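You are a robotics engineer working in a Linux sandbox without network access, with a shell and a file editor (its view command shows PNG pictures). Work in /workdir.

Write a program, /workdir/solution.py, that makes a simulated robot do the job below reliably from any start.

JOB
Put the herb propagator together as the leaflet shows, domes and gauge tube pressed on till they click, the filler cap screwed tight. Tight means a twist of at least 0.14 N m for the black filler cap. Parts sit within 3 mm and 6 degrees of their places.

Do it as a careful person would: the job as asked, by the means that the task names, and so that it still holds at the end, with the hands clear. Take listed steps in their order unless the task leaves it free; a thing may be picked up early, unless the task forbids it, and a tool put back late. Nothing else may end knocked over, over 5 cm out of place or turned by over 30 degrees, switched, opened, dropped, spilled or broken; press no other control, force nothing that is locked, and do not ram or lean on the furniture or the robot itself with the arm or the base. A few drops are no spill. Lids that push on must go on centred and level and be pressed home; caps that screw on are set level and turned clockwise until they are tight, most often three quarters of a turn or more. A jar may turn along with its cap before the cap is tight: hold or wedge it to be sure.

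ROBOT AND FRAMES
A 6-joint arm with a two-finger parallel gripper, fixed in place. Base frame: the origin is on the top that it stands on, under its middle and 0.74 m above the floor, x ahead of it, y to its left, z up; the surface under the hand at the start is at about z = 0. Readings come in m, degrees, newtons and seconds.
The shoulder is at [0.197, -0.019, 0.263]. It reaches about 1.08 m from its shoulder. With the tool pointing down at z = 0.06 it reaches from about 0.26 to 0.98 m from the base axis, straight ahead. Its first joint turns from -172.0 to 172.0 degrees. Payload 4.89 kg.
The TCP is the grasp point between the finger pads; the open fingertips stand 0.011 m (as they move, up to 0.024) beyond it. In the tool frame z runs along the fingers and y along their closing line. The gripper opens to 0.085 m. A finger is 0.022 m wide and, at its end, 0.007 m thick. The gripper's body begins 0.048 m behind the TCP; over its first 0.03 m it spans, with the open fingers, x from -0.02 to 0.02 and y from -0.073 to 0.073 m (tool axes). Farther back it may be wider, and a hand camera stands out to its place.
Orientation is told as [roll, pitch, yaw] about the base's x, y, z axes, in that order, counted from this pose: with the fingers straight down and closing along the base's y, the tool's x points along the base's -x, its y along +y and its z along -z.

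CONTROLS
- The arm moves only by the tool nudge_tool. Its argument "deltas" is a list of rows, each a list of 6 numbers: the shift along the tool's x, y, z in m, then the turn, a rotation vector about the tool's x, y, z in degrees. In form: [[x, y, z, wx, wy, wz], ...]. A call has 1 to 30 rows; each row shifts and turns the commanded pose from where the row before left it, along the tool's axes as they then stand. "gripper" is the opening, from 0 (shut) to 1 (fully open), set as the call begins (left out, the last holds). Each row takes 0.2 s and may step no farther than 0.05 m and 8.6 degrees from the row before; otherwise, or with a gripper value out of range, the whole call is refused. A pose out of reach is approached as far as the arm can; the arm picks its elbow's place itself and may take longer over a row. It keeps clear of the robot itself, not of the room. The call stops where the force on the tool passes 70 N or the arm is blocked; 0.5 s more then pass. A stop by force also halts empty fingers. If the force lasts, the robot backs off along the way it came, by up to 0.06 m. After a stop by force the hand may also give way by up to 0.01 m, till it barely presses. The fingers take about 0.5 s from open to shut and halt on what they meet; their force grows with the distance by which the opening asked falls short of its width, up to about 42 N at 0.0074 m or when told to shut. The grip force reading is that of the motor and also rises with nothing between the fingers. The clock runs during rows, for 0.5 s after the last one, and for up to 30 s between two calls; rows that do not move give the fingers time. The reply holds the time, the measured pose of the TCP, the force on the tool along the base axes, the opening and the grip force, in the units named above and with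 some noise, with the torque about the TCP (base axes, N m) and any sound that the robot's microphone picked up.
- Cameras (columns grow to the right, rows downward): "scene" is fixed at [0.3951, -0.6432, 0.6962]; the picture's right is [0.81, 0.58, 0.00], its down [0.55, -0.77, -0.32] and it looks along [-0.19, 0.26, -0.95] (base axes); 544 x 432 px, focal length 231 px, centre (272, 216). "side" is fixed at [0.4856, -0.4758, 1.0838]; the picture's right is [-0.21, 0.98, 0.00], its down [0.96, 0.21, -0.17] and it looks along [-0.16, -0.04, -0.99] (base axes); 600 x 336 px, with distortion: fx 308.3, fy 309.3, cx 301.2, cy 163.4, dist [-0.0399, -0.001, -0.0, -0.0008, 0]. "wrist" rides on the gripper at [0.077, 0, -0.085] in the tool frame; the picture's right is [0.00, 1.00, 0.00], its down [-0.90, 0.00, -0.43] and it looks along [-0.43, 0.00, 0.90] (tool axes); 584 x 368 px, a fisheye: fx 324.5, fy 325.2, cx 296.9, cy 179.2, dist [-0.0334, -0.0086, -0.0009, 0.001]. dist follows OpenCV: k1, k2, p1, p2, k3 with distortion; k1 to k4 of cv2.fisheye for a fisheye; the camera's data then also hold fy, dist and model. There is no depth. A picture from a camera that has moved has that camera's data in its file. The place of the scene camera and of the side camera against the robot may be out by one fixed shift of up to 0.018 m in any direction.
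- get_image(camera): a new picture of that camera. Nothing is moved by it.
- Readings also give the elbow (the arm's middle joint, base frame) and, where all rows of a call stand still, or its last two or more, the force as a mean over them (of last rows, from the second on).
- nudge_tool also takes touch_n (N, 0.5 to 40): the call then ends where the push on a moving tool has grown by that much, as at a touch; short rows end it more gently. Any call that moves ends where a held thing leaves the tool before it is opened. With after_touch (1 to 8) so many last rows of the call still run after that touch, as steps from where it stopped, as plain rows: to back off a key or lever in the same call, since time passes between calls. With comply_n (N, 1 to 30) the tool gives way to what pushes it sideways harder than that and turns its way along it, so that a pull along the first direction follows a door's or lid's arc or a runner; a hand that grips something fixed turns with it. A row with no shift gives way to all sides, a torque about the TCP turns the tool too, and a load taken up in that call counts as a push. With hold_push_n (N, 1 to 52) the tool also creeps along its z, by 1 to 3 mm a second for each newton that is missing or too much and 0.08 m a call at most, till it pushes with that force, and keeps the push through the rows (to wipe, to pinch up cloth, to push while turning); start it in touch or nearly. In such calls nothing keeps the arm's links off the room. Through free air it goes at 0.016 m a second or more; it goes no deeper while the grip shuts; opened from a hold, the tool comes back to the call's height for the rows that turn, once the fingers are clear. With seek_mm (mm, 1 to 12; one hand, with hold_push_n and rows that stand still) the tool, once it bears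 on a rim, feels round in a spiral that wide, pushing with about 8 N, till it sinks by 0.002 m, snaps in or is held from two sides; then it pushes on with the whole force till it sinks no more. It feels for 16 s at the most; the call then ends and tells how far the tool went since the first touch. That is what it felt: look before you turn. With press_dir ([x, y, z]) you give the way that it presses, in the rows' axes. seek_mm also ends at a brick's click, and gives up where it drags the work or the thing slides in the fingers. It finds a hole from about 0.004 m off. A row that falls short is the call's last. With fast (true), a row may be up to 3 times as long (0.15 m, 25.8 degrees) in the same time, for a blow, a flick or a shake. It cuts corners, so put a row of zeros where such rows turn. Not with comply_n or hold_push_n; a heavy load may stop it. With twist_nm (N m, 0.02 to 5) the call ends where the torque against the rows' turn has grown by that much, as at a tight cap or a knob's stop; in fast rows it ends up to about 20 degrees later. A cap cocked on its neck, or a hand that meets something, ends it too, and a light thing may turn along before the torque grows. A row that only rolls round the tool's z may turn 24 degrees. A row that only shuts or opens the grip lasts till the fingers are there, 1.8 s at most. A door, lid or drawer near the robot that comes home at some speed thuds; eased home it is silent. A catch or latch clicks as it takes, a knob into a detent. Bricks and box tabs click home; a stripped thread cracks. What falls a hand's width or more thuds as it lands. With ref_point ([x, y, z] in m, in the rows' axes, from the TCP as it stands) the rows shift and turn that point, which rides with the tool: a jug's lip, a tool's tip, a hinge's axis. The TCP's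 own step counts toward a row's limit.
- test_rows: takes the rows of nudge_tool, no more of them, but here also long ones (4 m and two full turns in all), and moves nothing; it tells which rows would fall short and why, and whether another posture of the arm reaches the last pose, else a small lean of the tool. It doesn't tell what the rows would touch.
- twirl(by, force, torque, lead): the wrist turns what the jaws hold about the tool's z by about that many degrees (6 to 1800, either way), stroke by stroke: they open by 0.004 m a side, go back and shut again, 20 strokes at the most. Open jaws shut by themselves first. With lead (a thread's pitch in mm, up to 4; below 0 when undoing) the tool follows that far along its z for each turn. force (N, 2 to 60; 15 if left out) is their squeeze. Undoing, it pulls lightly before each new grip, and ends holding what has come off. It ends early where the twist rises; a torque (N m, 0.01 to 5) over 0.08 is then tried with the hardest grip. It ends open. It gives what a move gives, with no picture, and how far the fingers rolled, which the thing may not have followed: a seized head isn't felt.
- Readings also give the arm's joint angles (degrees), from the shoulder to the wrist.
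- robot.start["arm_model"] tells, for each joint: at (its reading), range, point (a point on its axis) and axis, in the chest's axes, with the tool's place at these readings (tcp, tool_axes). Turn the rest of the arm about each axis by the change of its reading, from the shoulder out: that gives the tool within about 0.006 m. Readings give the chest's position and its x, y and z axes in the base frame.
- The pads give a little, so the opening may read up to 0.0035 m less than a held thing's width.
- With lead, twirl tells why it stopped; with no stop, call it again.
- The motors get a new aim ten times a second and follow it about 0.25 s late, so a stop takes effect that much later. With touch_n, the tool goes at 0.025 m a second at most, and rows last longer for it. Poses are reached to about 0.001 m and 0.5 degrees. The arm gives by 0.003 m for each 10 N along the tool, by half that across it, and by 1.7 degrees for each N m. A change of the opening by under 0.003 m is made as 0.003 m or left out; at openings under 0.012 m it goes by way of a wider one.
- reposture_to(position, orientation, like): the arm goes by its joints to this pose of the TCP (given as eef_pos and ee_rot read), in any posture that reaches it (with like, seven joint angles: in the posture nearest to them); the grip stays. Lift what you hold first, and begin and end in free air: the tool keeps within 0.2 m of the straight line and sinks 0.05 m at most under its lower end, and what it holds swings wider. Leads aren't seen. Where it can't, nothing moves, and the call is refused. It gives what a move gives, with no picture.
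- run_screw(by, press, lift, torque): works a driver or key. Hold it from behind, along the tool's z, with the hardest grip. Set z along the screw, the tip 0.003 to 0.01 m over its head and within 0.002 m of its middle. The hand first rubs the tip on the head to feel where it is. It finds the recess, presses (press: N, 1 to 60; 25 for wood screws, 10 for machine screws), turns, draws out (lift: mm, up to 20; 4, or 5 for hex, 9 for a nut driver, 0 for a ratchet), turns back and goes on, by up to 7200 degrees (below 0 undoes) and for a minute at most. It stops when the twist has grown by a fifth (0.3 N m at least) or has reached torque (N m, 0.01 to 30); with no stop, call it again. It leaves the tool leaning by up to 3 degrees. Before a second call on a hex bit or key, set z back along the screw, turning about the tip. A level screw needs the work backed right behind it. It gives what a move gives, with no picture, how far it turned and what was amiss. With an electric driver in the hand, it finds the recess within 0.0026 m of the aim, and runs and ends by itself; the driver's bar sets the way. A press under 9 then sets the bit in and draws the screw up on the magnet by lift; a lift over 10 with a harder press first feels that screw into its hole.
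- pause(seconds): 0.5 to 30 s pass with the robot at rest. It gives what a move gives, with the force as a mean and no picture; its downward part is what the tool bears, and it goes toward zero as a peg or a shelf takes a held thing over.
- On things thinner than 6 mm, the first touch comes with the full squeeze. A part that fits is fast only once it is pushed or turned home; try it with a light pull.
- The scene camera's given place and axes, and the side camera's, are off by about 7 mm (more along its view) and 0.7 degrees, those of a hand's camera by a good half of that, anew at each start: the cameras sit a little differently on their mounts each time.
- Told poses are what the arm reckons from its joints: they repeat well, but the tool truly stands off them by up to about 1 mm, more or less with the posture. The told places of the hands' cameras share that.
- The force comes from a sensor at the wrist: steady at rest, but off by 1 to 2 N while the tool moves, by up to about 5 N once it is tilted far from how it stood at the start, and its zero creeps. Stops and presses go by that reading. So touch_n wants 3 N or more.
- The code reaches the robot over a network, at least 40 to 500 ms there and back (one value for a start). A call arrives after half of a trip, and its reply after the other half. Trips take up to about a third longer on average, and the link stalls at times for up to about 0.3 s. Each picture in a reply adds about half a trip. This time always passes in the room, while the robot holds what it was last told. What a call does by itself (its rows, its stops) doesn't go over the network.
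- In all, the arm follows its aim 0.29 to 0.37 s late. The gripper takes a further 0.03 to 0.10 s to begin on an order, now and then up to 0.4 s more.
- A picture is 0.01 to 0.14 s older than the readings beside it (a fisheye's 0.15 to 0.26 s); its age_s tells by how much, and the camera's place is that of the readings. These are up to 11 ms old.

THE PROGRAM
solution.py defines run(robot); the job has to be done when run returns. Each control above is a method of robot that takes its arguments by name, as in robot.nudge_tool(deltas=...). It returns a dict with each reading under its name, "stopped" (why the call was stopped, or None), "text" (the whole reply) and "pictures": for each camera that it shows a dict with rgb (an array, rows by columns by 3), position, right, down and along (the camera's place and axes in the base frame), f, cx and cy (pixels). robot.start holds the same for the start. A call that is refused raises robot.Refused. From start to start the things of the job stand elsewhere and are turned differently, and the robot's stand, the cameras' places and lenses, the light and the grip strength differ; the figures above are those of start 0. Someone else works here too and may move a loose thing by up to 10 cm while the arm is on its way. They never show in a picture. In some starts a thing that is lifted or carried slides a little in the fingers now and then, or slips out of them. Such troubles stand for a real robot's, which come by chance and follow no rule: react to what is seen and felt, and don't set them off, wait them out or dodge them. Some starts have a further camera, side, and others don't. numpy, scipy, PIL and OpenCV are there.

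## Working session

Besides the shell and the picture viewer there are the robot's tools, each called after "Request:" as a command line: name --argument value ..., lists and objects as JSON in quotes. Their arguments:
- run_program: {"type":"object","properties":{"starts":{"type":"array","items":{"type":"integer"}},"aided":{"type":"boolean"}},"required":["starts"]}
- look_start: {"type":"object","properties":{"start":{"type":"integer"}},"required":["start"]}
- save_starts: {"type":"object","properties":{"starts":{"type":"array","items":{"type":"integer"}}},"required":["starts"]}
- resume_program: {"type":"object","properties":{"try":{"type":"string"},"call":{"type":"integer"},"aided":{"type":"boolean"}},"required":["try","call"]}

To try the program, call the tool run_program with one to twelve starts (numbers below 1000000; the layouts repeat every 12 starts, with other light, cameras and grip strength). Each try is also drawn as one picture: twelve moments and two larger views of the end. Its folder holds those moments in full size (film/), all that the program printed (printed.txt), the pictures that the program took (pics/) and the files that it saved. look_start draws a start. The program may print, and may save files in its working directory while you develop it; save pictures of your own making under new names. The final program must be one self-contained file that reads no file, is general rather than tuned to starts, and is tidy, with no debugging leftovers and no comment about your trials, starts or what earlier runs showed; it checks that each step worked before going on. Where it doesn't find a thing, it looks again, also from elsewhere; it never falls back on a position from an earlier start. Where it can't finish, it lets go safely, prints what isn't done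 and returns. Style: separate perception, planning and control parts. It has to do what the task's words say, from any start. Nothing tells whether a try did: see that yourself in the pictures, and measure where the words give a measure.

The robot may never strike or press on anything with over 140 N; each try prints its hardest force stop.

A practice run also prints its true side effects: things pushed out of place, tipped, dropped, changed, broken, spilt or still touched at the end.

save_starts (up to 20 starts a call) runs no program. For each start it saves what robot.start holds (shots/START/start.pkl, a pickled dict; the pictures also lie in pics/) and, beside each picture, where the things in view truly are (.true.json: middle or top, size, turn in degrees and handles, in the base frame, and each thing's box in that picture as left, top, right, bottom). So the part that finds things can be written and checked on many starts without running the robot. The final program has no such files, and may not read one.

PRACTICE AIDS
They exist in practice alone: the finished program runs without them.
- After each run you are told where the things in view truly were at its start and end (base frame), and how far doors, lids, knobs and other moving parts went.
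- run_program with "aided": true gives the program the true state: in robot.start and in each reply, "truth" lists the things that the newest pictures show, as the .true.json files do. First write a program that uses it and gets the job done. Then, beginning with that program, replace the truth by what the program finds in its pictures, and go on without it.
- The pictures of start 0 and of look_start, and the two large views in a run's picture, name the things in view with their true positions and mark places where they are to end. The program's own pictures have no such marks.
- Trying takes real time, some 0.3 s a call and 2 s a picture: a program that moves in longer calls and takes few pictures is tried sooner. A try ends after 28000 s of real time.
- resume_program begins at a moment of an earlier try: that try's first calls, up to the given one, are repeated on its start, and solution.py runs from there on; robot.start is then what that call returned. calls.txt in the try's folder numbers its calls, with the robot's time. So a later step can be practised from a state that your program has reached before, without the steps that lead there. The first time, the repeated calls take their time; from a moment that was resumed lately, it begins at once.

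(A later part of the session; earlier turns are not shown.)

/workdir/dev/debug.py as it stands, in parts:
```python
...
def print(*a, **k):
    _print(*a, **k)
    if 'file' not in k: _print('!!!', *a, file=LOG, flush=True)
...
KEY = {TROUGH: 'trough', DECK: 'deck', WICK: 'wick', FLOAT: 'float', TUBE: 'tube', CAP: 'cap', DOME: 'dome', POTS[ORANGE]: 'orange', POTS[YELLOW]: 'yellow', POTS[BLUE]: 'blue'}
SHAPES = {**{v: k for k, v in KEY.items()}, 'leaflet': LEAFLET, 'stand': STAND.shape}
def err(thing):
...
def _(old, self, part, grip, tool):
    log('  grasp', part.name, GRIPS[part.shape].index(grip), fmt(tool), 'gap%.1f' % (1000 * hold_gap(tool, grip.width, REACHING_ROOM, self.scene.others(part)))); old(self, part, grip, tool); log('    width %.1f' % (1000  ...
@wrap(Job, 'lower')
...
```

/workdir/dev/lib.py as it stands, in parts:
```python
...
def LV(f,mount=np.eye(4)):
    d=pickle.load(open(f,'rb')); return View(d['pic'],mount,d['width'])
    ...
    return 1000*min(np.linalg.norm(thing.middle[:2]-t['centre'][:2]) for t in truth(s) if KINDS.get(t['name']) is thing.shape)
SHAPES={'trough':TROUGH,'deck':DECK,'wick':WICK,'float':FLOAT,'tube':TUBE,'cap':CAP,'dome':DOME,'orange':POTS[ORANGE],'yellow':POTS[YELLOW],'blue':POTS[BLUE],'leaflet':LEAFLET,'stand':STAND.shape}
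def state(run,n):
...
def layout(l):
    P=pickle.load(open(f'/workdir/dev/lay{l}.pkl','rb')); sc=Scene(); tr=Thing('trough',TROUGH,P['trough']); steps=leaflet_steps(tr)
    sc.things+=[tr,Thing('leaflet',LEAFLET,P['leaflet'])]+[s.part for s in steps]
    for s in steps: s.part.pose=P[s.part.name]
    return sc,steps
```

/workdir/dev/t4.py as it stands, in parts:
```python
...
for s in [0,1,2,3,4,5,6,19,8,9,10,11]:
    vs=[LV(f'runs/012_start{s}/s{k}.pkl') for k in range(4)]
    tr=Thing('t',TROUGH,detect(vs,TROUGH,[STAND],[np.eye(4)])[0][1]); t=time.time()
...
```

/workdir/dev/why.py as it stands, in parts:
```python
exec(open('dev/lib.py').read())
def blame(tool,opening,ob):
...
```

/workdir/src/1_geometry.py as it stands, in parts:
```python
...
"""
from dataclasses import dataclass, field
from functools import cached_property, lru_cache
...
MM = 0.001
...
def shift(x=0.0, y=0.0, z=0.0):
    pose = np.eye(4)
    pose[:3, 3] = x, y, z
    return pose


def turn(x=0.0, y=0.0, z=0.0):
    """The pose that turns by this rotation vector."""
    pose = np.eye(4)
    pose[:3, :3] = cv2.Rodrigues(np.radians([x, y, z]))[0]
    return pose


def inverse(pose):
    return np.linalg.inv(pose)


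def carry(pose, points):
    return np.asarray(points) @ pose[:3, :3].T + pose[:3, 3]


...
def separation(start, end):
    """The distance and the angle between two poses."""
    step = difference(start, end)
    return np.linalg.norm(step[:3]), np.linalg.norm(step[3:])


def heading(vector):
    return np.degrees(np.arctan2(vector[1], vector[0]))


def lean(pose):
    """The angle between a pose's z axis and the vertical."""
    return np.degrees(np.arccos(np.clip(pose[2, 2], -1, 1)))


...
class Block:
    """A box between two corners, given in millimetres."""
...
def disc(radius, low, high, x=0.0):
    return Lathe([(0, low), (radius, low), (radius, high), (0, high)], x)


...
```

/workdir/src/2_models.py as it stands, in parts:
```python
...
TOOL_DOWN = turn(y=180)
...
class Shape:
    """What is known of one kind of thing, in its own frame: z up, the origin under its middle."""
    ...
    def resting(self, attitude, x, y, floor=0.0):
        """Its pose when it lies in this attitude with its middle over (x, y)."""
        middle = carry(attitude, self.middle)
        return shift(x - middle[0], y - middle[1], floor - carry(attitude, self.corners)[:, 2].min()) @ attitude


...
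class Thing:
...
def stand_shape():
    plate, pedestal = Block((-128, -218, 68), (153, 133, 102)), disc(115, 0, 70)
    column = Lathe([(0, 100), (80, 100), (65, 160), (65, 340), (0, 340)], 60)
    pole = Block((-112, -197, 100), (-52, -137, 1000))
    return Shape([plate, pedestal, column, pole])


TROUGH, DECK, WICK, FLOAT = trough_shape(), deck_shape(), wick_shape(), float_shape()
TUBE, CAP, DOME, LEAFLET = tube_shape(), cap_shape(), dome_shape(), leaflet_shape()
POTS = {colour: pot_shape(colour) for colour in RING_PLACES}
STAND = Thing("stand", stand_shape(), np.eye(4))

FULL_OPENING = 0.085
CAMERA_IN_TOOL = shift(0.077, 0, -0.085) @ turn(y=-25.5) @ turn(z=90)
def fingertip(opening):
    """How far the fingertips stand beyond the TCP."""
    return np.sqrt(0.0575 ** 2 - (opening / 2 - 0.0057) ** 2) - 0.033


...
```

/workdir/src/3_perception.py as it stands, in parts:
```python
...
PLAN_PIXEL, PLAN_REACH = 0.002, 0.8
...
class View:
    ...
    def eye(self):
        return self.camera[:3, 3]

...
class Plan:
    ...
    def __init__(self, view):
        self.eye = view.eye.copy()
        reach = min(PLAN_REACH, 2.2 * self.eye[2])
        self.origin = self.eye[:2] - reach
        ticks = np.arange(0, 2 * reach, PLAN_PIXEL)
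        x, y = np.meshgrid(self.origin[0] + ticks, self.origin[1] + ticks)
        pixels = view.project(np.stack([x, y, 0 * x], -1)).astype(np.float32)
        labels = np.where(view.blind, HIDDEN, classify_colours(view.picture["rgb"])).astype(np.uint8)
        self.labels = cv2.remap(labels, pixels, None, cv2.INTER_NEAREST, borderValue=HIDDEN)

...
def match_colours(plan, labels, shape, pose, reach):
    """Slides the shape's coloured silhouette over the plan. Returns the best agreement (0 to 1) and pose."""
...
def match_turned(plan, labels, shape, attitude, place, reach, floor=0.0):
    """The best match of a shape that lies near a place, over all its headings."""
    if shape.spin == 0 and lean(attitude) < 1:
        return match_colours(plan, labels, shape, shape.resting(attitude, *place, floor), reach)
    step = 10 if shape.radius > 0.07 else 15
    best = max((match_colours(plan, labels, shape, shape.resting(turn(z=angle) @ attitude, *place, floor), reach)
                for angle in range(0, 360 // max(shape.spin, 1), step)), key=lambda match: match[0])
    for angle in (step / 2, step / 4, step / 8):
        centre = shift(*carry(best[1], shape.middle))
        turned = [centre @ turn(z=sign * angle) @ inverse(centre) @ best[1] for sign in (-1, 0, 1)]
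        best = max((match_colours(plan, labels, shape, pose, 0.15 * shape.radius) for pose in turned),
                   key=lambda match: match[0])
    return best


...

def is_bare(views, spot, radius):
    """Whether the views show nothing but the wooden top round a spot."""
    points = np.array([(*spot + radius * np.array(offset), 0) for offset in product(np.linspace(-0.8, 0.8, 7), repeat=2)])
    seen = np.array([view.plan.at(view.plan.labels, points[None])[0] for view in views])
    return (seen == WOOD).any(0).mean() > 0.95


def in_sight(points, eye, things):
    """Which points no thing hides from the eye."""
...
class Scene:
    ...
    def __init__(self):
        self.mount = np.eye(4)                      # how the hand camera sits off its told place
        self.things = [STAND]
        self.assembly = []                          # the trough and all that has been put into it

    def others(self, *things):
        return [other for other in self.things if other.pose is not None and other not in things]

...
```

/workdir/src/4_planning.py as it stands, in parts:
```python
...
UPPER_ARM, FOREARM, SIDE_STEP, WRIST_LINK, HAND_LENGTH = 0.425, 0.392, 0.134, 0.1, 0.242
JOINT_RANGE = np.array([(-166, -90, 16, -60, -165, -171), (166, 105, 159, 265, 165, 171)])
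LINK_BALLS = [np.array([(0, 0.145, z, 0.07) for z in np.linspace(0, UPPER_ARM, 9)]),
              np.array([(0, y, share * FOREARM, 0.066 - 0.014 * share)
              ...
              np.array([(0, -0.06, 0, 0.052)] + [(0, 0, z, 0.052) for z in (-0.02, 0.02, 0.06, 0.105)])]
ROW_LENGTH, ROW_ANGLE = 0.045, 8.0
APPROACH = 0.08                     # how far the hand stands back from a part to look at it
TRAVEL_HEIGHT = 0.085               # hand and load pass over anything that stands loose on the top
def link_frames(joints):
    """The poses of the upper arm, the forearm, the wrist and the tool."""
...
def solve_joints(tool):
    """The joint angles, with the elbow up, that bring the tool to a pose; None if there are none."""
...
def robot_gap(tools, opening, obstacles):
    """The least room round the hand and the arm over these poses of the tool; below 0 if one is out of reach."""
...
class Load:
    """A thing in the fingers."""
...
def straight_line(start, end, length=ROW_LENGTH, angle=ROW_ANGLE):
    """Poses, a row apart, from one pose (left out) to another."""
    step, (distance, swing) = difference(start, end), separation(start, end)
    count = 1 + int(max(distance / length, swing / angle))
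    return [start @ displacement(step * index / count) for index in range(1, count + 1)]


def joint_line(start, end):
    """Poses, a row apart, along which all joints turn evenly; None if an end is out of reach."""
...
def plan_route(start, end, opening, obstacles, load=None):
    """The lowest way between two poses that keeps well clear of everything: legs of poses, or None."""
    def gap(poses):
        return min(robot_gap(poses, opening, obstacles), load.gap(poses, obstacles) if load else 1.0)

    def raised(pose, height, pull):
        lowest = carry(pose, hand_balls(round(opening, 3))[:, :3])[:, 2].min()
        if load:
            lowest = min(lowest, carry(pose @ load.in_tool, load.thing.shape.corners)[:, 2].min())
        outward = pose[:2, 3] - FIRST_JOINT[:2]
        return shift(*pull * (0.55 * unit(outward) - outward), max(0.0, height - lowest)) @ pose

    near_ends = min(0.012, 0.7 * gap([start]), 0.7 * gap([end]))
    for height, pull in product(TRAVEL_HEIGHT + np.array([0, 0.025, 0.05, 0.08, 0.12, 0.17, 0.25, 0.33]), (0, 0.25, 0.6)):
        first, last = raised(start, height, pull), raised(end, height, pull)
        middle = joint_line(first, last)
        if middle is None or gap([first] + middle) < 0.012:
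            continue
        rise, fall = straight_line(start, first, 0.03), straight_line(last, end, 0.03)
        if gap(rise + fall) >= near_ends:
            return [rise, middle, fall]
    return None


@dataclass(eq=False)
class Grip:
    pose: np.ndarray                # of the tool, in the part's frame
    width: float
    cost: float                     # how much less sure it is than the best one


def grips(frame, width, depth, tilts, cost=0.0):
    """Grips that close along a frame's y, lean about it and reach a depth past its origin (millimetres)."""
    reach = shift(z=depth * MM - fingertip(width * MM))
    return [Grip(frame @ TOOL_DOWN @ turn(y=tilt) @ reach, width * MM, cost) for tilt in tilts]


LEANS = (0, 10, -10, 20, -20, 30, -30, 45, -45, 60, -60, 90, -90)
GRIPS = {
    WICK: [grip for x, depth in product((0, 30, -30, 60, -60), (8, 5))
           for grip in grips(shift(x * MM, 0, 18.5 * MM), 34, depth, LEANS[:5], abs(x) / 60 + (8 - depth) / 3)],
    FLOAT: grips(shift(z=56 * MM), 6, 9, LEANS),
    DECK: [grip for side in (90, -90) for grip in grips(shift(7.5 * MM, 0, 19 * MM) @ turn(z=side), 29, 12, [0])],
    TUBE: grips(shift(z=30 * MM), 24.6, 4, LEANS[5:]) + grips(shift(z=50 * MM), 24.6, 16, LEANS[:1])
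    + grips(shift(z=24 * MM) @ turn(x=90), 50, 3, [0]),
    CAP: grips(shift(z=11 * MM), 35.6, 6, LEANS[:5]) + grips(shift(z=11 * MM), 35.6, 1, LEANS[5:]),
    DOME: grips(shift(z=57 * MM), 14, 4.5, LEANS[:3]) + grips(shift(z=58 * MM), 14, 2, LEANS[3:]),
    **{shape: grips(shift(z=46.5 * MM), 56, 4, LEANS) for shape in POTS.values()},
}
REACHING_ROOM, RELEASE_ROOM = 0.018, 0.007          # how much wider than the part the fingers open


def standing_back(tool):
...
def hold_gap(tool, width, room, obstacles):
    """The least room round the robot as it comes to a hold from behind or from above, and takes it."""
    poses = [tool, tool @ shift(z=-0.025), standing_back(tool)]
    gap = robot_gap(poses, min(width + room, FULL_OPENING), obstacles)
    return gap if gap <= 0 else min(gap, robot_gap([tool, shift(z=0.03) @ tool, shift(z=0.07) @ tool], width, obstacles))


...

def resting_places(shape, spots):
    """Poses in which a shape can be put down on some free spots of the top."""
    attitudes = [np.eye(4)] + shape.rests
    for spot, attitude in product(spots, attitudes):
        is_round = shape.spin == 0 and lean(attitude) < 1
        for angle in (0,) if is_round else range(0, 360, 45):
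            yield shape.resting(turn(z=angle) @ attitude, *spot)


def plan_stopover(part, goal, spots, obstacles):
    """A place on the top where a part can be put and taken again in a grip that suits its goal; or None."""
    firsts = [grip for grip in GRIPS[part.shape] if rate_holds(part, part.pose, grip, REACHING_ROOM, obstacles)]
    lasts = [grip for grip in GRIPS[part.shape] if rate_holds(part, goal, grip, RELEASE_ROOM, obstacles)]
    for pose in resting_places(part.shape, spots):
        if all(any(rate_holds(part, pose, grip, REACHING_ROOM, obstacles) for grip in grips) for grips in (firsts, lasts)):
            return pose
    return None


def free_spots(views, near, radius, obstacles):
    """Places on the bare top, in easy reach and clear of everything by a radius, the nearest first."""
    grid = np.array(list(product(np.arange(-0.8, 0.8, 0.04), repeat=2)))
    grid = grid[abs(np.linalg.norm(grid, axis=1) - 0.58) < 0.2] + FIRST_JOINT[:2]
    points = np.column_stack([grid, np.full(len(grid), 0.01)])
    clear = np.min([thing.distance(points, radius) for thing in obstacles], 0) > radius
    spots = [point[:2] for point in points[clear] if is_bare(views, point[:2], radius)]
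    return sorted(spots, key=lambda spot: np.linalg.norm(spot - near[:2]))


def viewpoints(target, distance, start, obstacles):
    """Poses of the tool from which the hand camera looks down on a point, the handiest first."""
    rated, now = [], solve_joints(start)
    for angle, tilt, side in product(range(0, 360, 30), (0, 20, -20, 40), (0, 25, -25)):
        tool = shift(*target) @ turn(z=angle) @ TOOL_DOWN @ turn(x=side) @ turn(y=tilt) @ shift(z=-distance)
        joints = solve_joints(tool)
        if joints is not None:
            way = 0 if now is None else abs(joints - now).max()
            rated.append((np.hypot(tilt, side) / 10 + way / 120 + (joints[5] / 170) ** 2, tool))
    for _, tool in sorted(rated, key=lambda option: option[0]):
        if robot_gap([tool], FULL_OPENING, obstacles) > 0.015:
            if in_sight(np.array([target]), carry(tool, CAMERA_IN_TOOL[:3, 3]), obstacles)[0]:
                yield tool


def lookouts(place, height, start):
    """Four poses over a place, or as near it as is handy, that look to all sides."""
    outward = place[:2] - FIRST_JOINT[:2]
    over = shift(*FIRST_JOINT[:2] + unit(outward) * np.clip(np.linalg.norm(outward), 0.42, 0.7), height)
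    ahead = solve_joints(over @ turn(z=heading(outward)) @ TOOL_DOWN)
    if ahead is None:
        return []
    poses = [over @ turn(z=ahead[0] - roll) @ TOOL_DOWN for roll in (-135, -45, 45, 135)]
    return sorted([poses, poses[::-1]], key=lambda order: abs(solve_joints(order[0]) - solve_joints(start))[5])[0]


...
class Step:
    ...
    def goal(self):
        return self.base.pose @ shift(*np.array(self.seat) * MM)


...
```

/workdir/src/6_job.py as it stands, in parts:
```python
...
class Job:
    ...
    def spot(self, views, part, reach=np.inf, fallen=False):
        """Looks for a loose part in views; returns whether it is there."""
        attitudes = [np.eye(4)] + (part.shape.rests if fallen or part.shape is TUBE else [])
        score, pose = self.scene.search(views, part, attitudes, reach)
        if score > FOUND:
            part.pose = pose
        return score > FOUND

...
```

View /workdir/runs/015_start1/film.png

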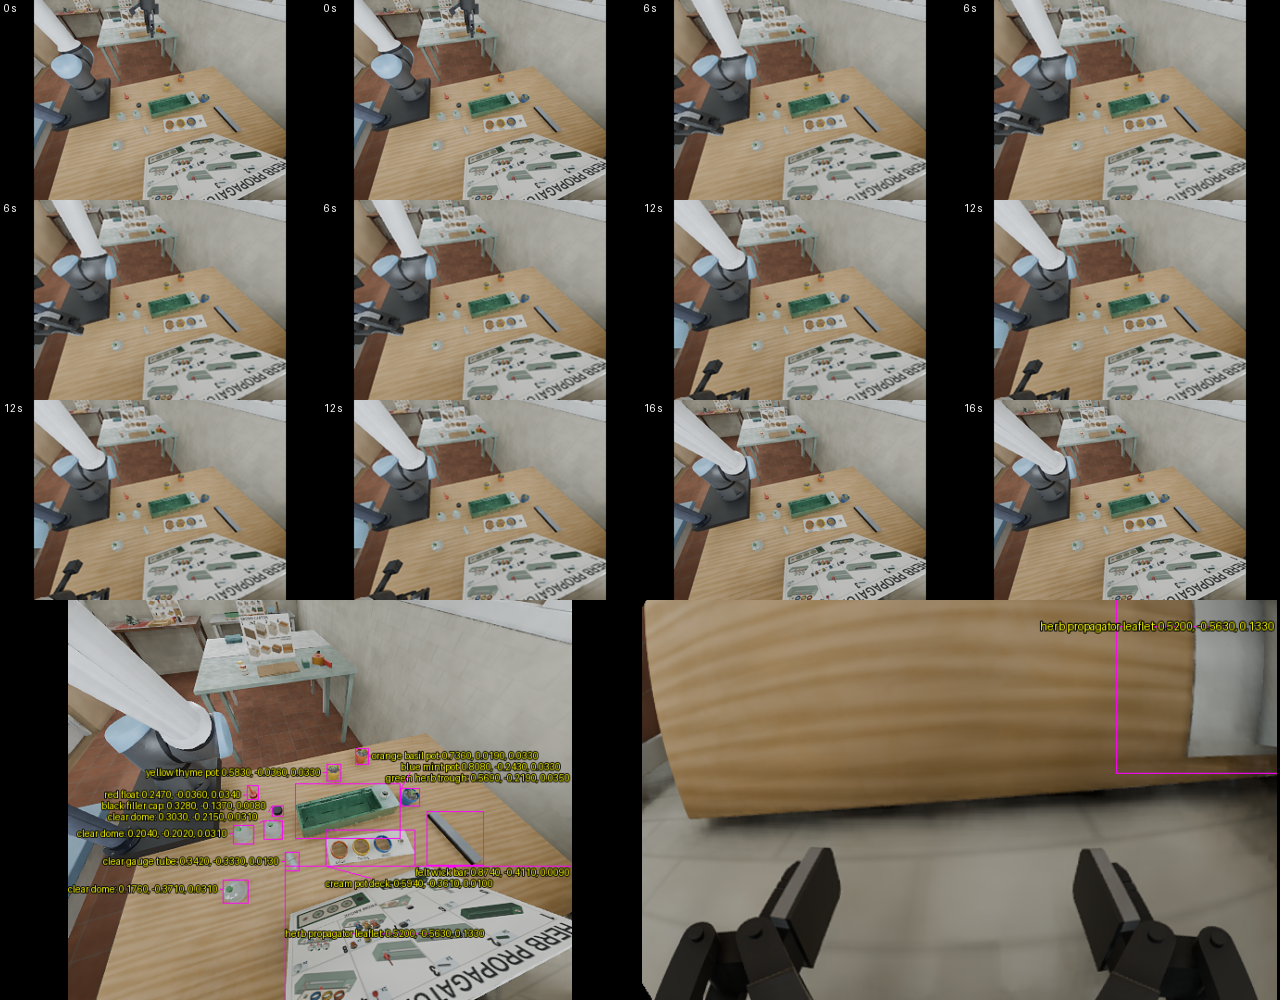

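```bash
cd /workdir
python3 - <<'E'
s=open('src/4_planning.py').read()
old=s[s.index("LINK_BALLS = "):s.index("ROW_LENGTH, ROW_ANGLE =")]
new='''FOREARM_RADII = (0.062, 0.064, 0.064, 0.058, 0.05, 0.046, 0.05, 0.06, 0.069, 0.071, 0.064)
LINK_BALLS = [np.array([(0, 0.145, z, 0.07) for z in np.linspace(0, UPPER_ARM, 9)]),
              np.array([(0, 0.007, z, radius) for z, radius in zip(np.linspace(0, FOREARM, 11), FOREARM_RADII)]
                       + [(0, 0.05, 0, 0.062), (0, -0.02, FOREARM, 0.046)]),
              np.array([(0, -0.06, 0, 0.052)] + [(0, 0, z, 0.052) for z in (-0.02, 0.02, 0.06, 0.105)])]
'''
s=s.replace(old,new)

old=s[s.index("    near_ends = min("):s.index("def resting_places")]
new='''    near_ends = min(0.012, 0.7 * gap([start]), 0.7 * gap([end]))
    heights = TRAVEL_HEIGHT + np.array([0, 0.025, 0.05, 0.08, 0.12, 0.17, 0.25, 0.33])
    for backed, height, pull in product((start, shift(z=0.01) @ standing_back(start)), heights, (0, 0.25, 0.6)):
        first, last = raised(backed, height, pull), raised(end, height, pull)
        middle = joint_line(first, last)
        if middle is None or gap([first, last]) < 0.012:
            continue
        legs = [straight_line(start, backed, 0.02), straight_line(backed, first, 0.03), middle,
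                straight_line(last, end, 0.03)]
        if gap(legs[0] + legs[1] + legs[3]) >= near_ends and gap(middle) >= 0.012:
            return legs[backed is start:]
    return None


def standing_back(tool):
    return tool @ shift(z=-APPROACH)


@dataclass(eq=False)
class Grip:
    pose: np.ndarray                # of the tool, in the part's frame
    width: float
    cost: float                     # how much less sure it is than the best one


def both_ways(*tilts):
    return sorted({sign * tilt for tilt in tilts for sign in (1, -1)}, key=abs)


def grips(frame, width, depth, tilts, cost=0.0):
    """Grips that close along a frame's y, lean about it and reach a depth past its origin (millimetres)."""
    reach = shift(z=depth * MM - fingertip(width * MM))
    return [Grip(frame @ TOOL_DOWN @ turn(y=tilt) @ reach, width * MM, cost) for tilt in tilts]


def grips_down_to(floor, width, tilts, cost=0.0):
    """Grips on an upright round part that keep the pads' lowest corner at a height and near its axis."""
    def corner(tilt):
        side = 1 if tilt >= 0 else -1
        return shift(side * (PAD - 19 * abs(tilt) / 90) * MM, 0, floor * MM), shift(side * PAD * MM)

    return [Grip(low @ TOOL_DOWN @ turn(y=tilt) @ middle @ shift(z=-fingertip(width * MM)), width * MM, cost)
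            for tilt in tilts for low, middle in [corner(tilt)]]


def grips_across(height, width, past, tilts, cost=0.0):
    """Grips on a round part that may be lying: the pads' leading corner goes only so far past its axis."""
    return [grip for tilt, angle in zip(tilts, np.radians(np.abs(tilts)))
            for grip in grips(shift(z=height * MM), width, (past - PAD * abs(np.cos(angle))) / np.sin(angle), [tilt], cost)]


PAD = 11                            # half a finger's breadth, in millimetres
LEANS, ACROSS = both_ways(0, 10, 20, 30, 45, 60), both_ways(45, 60, 75, 90, 105, 120, 135)
GRIPS = {
    WICK: [grip for x, depth in product((0, 30, -30, 60, -60), (8, 5))
           for grip in grips(shift(x * MM, 0, 18.5 * MM), 34, depth, LEANS[:9], abs(x) / 60 + (8 - depth) / 3)],
    FLOAT: grips_down_to(47, 6, LEANS + both_ways(75)) + grips_across(24, 6, 6, ACROSS[:8], 3),
    DECK: [grip for side in (90, -90) for grip in grips(shift(7.5 * MM, 0, 19 * MM) @ turn(z=side), 29, 12, [0])],
    TUBE: grips_down_to(34, 24.6, LEANS[:5]) + grips_across(29, 24.6, 8, both_ways(30) + ACROSS)
    + grips_across(27, 24.6, 5, ACROSS, 3) + grips(shift(z=24 * MM) @ turn(x=90), 50, 3, [0], 2),
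    CAP: grips_down_to(5, 35.6, LEANS) + grips(shift(z=8 * MM) @ turn(x=90), 16, 6, [0], 3),
    DOME: grips_down_to(52.5, 14, LEANS[:9]) + grips_down_to(14, 53, both_ways(45, 60, 70, 78), 4)
    + grips_across(20, 53, 10, ACROSS[:8], 4),
    **{shape: grips_down_to(42.5, 56, LEANS + both_ways(75)) + grips_across(44, 56, 10, ACROSS[2:], 3)
       for shape in POTS.values()},
}
REACHING_ROOM, RELEASE_ROOM = 0.018, 0.007          # how much wider than the part the fingers open


@dataclass
class Site:
    """A pose at which a part is to be taken or left, and what limits the hand there."""
    part: Thing
    pose: np.ndarray
    obstacles: list
    leaving: bool = False           # then the part comes down from above, and the fingers open only a little
    steepest: float = 80
    shunned: list = ()              # poses of the tool that have gone wrong

    def gap(self, tool, width):
        """The least room round the robot as it comes and goes."""
        opening = min(width + (RELEASE_ROOM if self.leaving else REACHING_ROOM), FULL_OPENING)
        above = [shift(z=height) @ tool for height in (0, 0.03, 0.07)]
        least = 1.0
        for tools, breadth in (([tool], opening), ([tool @ shift(z=-0.025), standing_back(tool)], opening),
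                               (above if self.leaving else [tool], width)):
            least = least if least < 0 else min(least, robot_gap(tools, breadth, self.obstacles))
        return least

    def candidates(self, grip):
        """The poses (cost, tool) in reach that hold the part in a grip, the cheapest first."""
        rated = []
        for likeness in self.part.shape.likenesses:
            tool = self.pose @ likeness @ grip.pose
            slant = lean(tool @ TOOL_DOWN)
            joints = solve_joints(tool) if slant <= self.steepest else None
            if joints is not None:
                failures = sum((np.array(separation(tool, other)) < (0.015, 25)).all() for other in self.shunned)
                rated.append((grip.cost + (slant / 25) ** 2 + slant / 50 + (joints[5] / 200) ** 2 + 10 * failures, tool))
        return sorted(rated, key=lambda hold: hold[0])

    def hold(self, grip, budget=np.inf):
        """The cheapest (cost, tool) that holds the part in a grip and touches nothing; or None."""
        best = None
        for cost, tool in self.candidates(grip):
            if cost >= budget:
                break
            gap = self.gap(tool, grip.width)
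            cost += 0.006 / np.clip(gap, 1e-6, 0.02) - 0.3
            if gap > 0.001 and cost < budget:
                best, budget = (cost, tool), cost
        return best


def plan_transfer(start, goal):
    """The grip, and the tool's pose at the start, that best take a part from one site to another; or None."""
    def least_cost(site, grip):
        return min((cost for cost, _ in site.candidates(grip)), default=np.inf)

    bounds = [(least_cost(start, grip), least_cost(goal, grip), grip) for grip in GRIPS[start.part.shape]]
    best, budget = None, np.inf
    for first, last, grip in sorted(bounds, key=lambda bound: bound[0] + bound[1]):
        pick = first + last < budget and start.hold(grip, budget - last)
        place = pick and goal.hold(grip, budget - pick[0])
        if place:
            best, budget = (grip, pick[1]), pick[0] + place[0]
    return best


'''
s=s.replace(old,new)
old=s[s.index("def plan_stopover"):s.index("def free_spots")]
new='''def plan_stopover(start, goal, spots):
    """A site on the top where a part can be left, and taken again in a grip that suits its goal; or None."""
    firsts, lasts = ([grip for grip in GRIPS[start.part.shape] if site.hold(grip)] for site in (start, goal))
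    for pose in resting_places(start.part.shape, spots) if firsts and lasts else ():
        stopover = replace(start, pose=pose, leaving=True)
        if any(replace(start, pose=pose).hold(grip, 8) for grip in lasts) and any(map(stopover.hold, firsts)):
            return stopover
    return None


'''
s=s.replace(old,new)
old=s[s.index("def viewpoints"):s.index("def lookouts")]
new='''def viewpoints(target, height, start, obstacles):
    """Poses of the tool from which the hand camera looks down on a point from a height, the handiest first."""
    rated, now = [], solve_joints(start)
    for side, slope, roll in product(range(0, 360, 30), (25.5, 5, 40, 55), (0, 45, -45, 90, -90)):
        camera = (shift(*target) @ turn(z=side) @ TOOL_DOWN @ turn(y=-slope) @ turn(z=90 + roll)
                  @ shift(z=-height / np.cos(np.radians(slope))))
        tool = camera @ inverse(CAMERA_IN_TOOL)
        joints = solve_joints(tool)
        if joints is not None:
            way = 0 if now is None else abs(joints - now).max()
            rated.append((lean(tool @ TOOL_DOWN) / 12 + (slope / 35) ** 2 + way / 120 + (joints[5] / 170) ** 2, tool))
    for _, tool in sorted(rated, key=lambda option: option[0]):
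        if robot_gap([tool], FULL_OPENING, obstacles) > 0.015:
            if in_sight(np.array([target]), carry(tool, CAMERA_IN_TOOL[:3, 3]), obstacles)[0]:
                yield tool


'''
s=s.replace(old,new)
s=s.replace("if is_bare(views, point[:2], radius)]","if bareness(views, point[:2], radius) > 0.95]")
open('src/4_planning.py','w').write(s)

s=open('src/1_geometry.py').read()
s=s.replace("from dataclasses import dataclass, field","from dataclasses import dataclass, field, replace")
open('src/1_geometry.py','w').write(s)
s=open('src/2_models.py').read()
s=s.replace("    pole = Block((-112, -197, 100), (-52, -137, 1000))\n","    pole = replace_me\n").replace("    pole = replace_me\n    return Shape([plate, pedestal, column, pole])","    return Shape([plate, pedestal, column])")
s=s.replace('''STAND = Thing("stand", stand_shape(), np.eye(4))''','''WALL = Shape([Block((-260, -1000, 0), (-210, 1000, 1000))])         # in the easel's frame, which backs onto it
STAND = [Thing("stand", stand_shape(), np.eye(4)), Thing("pole", Shape([disc(26, 100, 1000)]), shift(-0.08, -0.167))]''')
open('src/2_models.py','w').write(s)
s=open('src/3_perception.py').read()
s=s.replace("self.things = [STAND]","self.things = list(STAND)")
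s=s.replace("reach = min(PLAN_REACH, 2.2 * self.eye[2])","reach = min(PLAN_REACH, 2.6 * self.eye[2])")
s=s.replace('''def is_bare(views, spot, radius):
    """Whether the views show nothing but the wooden top round a spot."""''','''def bareness(views, spot, radius):
    """How much of the square round a spot the views show to be the bare wooden top."""''').replace(".any(0).mean() > 0.95",".any(0).mean()")
s=s.replace('''        return match_colours(plan, labels, shape, shape.resting(attitude, *place, floor), reach)
''','''        _, pose = match_colours(plan, labels, shape, shape.resting(attitude, *place, floor), reach)
        return match_colours(plan, labels, shape, pose, 0.3 * shape.radius)
''')
open('src/3_perception.py','w').write(s)
s=open('dev/lib.py').read()
s=s.replace("'stand':STAND.shape}","'stand':STAND[0].shape,'pole':STAND[1].shape,'wall':WALL}").replace("Thing('leaflet',LEAFLET,P['leaflet'])]","Thing('leaflet',LEAFLET,P['leaflet']),Thing('wall',WALL,P['leaflet'])]")
open('dev/lib.py','w').write(s)
s=open('dev/debug.py').read()
s=s.replace("'stand': STAND.shape}","'stand': STAND[0].shape, 'pole': STAND[1].shape, 'wall': WALL}").replace("hold_gap(tool, grip.width, REACHING_ROOM, self.scene.others(part))","Site(part, part.pose, self.scene.others(part)).gap(tool, grip.width)")
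open('dev/debug.py','w').write(s)
E
cat > dev/feas.py <<'E'
exec(open('dev/lib.py').read())
def show(a,b,tr):
    g,tool=tr; pl=b.hold(g)[1]; p=a.part
    ok=plan_route(tool,shift(z=.05)@pl,g.width,a.obstacles,Load(p,inverse(tool)@a.pose,g.width)) is not None
    return '#%d %d°%.0f>%d°%.0f%s'%(GRIPS[p.shape].index(g),round(lean(tool@TOOL_DOWN)),1000*a.gap(tool,g.width),round(lean(pl@TOOL_DOWN)),1000*b.gap(pl,g.width),'' if ok else ' NOROUTE')
for l in map(int,sys.argv[1:]):
    sc,steps=layout(l); out='%2d'%l; t=time.time(); s={7:19}.get(l,l)
    vs=[LV(f'runs/012_start{s}/s{k}.pkl') for k in range(4)]; home=shift(*steps[0].base.middle[:2],.25)@turn(z=heading(steps[0].base.middle))@TOOL_DOWN
    for st in steps:
        p=st.part; ob=sc.others(p); a,b=Site(p,p.pose,ob),Site(p,st.goal,ob,True,47); tr=plan_transfer(a,b); out+=' | '+p.name[:4]
        v=next(viewpoints(p.middle,.2,home,ob),None)
        if v is None: out+=' NOVIEW'
        elif plan_route(home,v,.085,sc.others()) is None: out+=' NOWAYTOVIEW'
        if tr is None:
            so=plan_stopover(a,b,free_spots(vs,p.middle,p.shape.radius+.04,ob)[:24:3])
            if so is None: out+=' NONE(p%d,g%d)'%(sum(bool(a.hold(g)) for g in GRIPS[p.shape]),sum(bool(b.hold(g)) for g in GRIPS[p.shape]))
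            else:
                c=replace(a,pose=so.pose); tr=plan_transfer(a,so); out+=show(a,so,tr)+' VIA '+show(c,b,plan_transfer(c,b))
        else: out+=show(a,b,tr)
        if tr and plan_route(home,standing_back(tr[1]),min(.085,tr[0].width+.018),sc.others()) is None: out+=' NOWAYTOPICK'
        p.pose=st.goal
    print(out,'%.0fs'%(time.time()-t))
E
python3 - <<'E'
exec(open('/workdir/dev/lib.py').read())
for sh,el,lim in [(-25,120,-110),(-15,120,-107),(-5,120,-111),(5,120,-116),(12,120,-115),(18,115,-110),(24,110,-110),(30,100,-112)]:
    print(round(1000*robot_gap([link_frames([lim+.5,sh,el,sh+el,90,0])[-1]],.085,STAND)),end=' ')
E
(python3 dev/feas.py 0 1 2 3 4 5 > /tmp/a.txt & python3 dev/feas.py 6 7 8 9 10 11 > /tmp/b.txt; wait); echo; cat /tmp/a.txt /tmp/b.txt
```

```text
-15 -1 -6 -12 -11 -5 -7 -12 
 0 | wick#0 0°10>0°2 | floa#0 0°21>0°15 | pot #1 0°7>0°27 | gaug#13 0°4>0°4 VIA #8 45°5>45°11 | fill#0 0°5>0°4 | oran#1 10°9>10°3 | yell#5 30°22>30°3 | blue#0 0°33>0°2 | dome#0 0°44>0°26 | dome#0 0°44>0°22 | dome#4 20°9>20°28 11s
 1 | wick#0 0°10>0°2 | floa#6 30°22>30°19 | pot #0 0°7>0°27 | gaug#14 0°4>0°4 VIA #8 45°5>45°11 | fill#0 0°5>0°4 | oran#0 0°42>0°2 | yell#0 0°21>0°2 | blue#0 0°31>0°2 | dome#0 0°41>0°28 | dome#0 0°38>0°34 | dome#1 10°13>10°33 12s
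 2 | wick#0 0°10>0°2 | floa#0 0°27>0°15 | pot #1 0°7>0°25 | gaug#16 15°5>15°5 VIA #8 45°5>45°11 | fill#0 0°5>0°4 | oran#0 0°20>0°2 | yell#1 10°8>10°3 | blue#0 0°35>0°2 | dome#0 0°32>0°20 | dome#0 0°33>0°23 | dome#0 0°21>0°24 16s
 3 | wick#0 0°10>0°2 | floa#0 0°40>0°12 | pot #0 0°7>0°23 | gaug#15 15°5>15°5 VIA #8 45°5>45°11 | fill#0 0°5>0°4 | oran#0 0°41>0°2 | yell#0 0°30>0°2 | blue#0 0°24>0°2 | dome#0 0°39>0°34 | dome#0 0°33>0°30 | dome#1 10°15>10°31 23s
 4 | wick#0 0°10>0°2 | floa#1 10°22>10°16 | pot #0 0°7>0°27 | gaug#35 45°3>0°9 VIA #7 45°3>45°11 | fill#6 30°5>30°4 | oran#0 0°35>0°2 | yell#0 0°24>0°2 | blue#0 0°34>0°2 | dome#0 0°30>0°25 | dome#0 0°18>0°34 | dome#4 20°4>20°34 17s
 5 | wick#0 0°10>0°2 | floa#0 0°23>0°15 | pot #0 0°7>0°26 | gaug#10 30°5>60°18 VIA #0 0°34>0°16 | fill#0 0°5>0°4 | oran#0 0°27>0°2 | yell#5 30°22>30°3 | blue#0 0°22>0°2 | dome#0 0°41>0°24 | dome#0 0°40>0°28 | dome#0 0°18>0°31 24s
 6 | wick#36 0°10>0°2 | floa#0 0°23>0°12 | pot #0 0°7>0°27 | gaug#8 45°5>45°11 | fill#6 30°5>30°4 | oran#2 10°23>10°3 | yell#0 0°42>0°2 | blue#0 0°25>0°2 | dome#1 10°13>10°25 | dome#0 0°30>0°30 | dome#0 0°6>0°30 8s
 7 | wick NONE(p0,g20) | floa#0 0°40>0°15 | pot #1 0°7>0°20 | gaug#7 45°5>45°11 | fill#1 10°5>10°4 | oran#0 0°22>0°2 | yell#0 0°25>0°2 | blue#2 10°29>10°3 | dome#0 0°41>0°21 | dome#0 0°32>0°30 | dome#4 20°12>20°22 10s
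 8 | wick#0 0°10>0°2 | floa#0 0°34>0°15 | pot #0 0°7>0°27 | gaug NONE(p3,g11) | fill#8 45°4>45°4 | oran#0 0°37>0°2 | yell#0 0°31>0°2 | blue#0 0°24>0°2 | dome#0 0°31>0°32 | dome#4 20°25>20°28 | dome NOWAYTOVIEW#20 60°4>60°3 NOROUTE VIA #0 0°23>0°31 29s
 9 | wick#36 0°10>0°2 | floa#0 0°38>0°15 | pot #1 0°7>0°23 | gaug#8 45°5>45°11 | fill#0 0°5>0°4 | oran#0 0°33>0°2 | yell#0 0°21>0°2 | blue#0 0°26>0°2 | dome#0 0°38>0°29 | dome#0 0°24>0°30 | dome#0 0°40>0°33 19s
10 | wick#0 0°10>0°2 | floa#0 0°30>0°12 | pot #1 0°7>0°27 | gaug#8 45°5>45°11 | fill#0 0°5>0°4 | oran#0 0°27>0°2 | yell#2 10°25>10°3 | blue#0 0°39>0°2 | dome#0 0°41>0°26 | dome#0 0°30>0°33 | dome#6 30°21>30°23 16s
11 | wick#36 0°9>0°2 | floa#0 0°34>0°15 | pot #1 0°7>0°27 | gaug#31 33°2>33°2 VIA #8 45°5>45°11 | fill#0 0°5>0°4 | oran#0 0°21>0°2 | yell#0 0°28>0°2 | blue#0 0°20>0°2 | dome#0 0°25>0°31 | dome#0 0°27>0°27 | dome#0 0°31>0°34 25s
```

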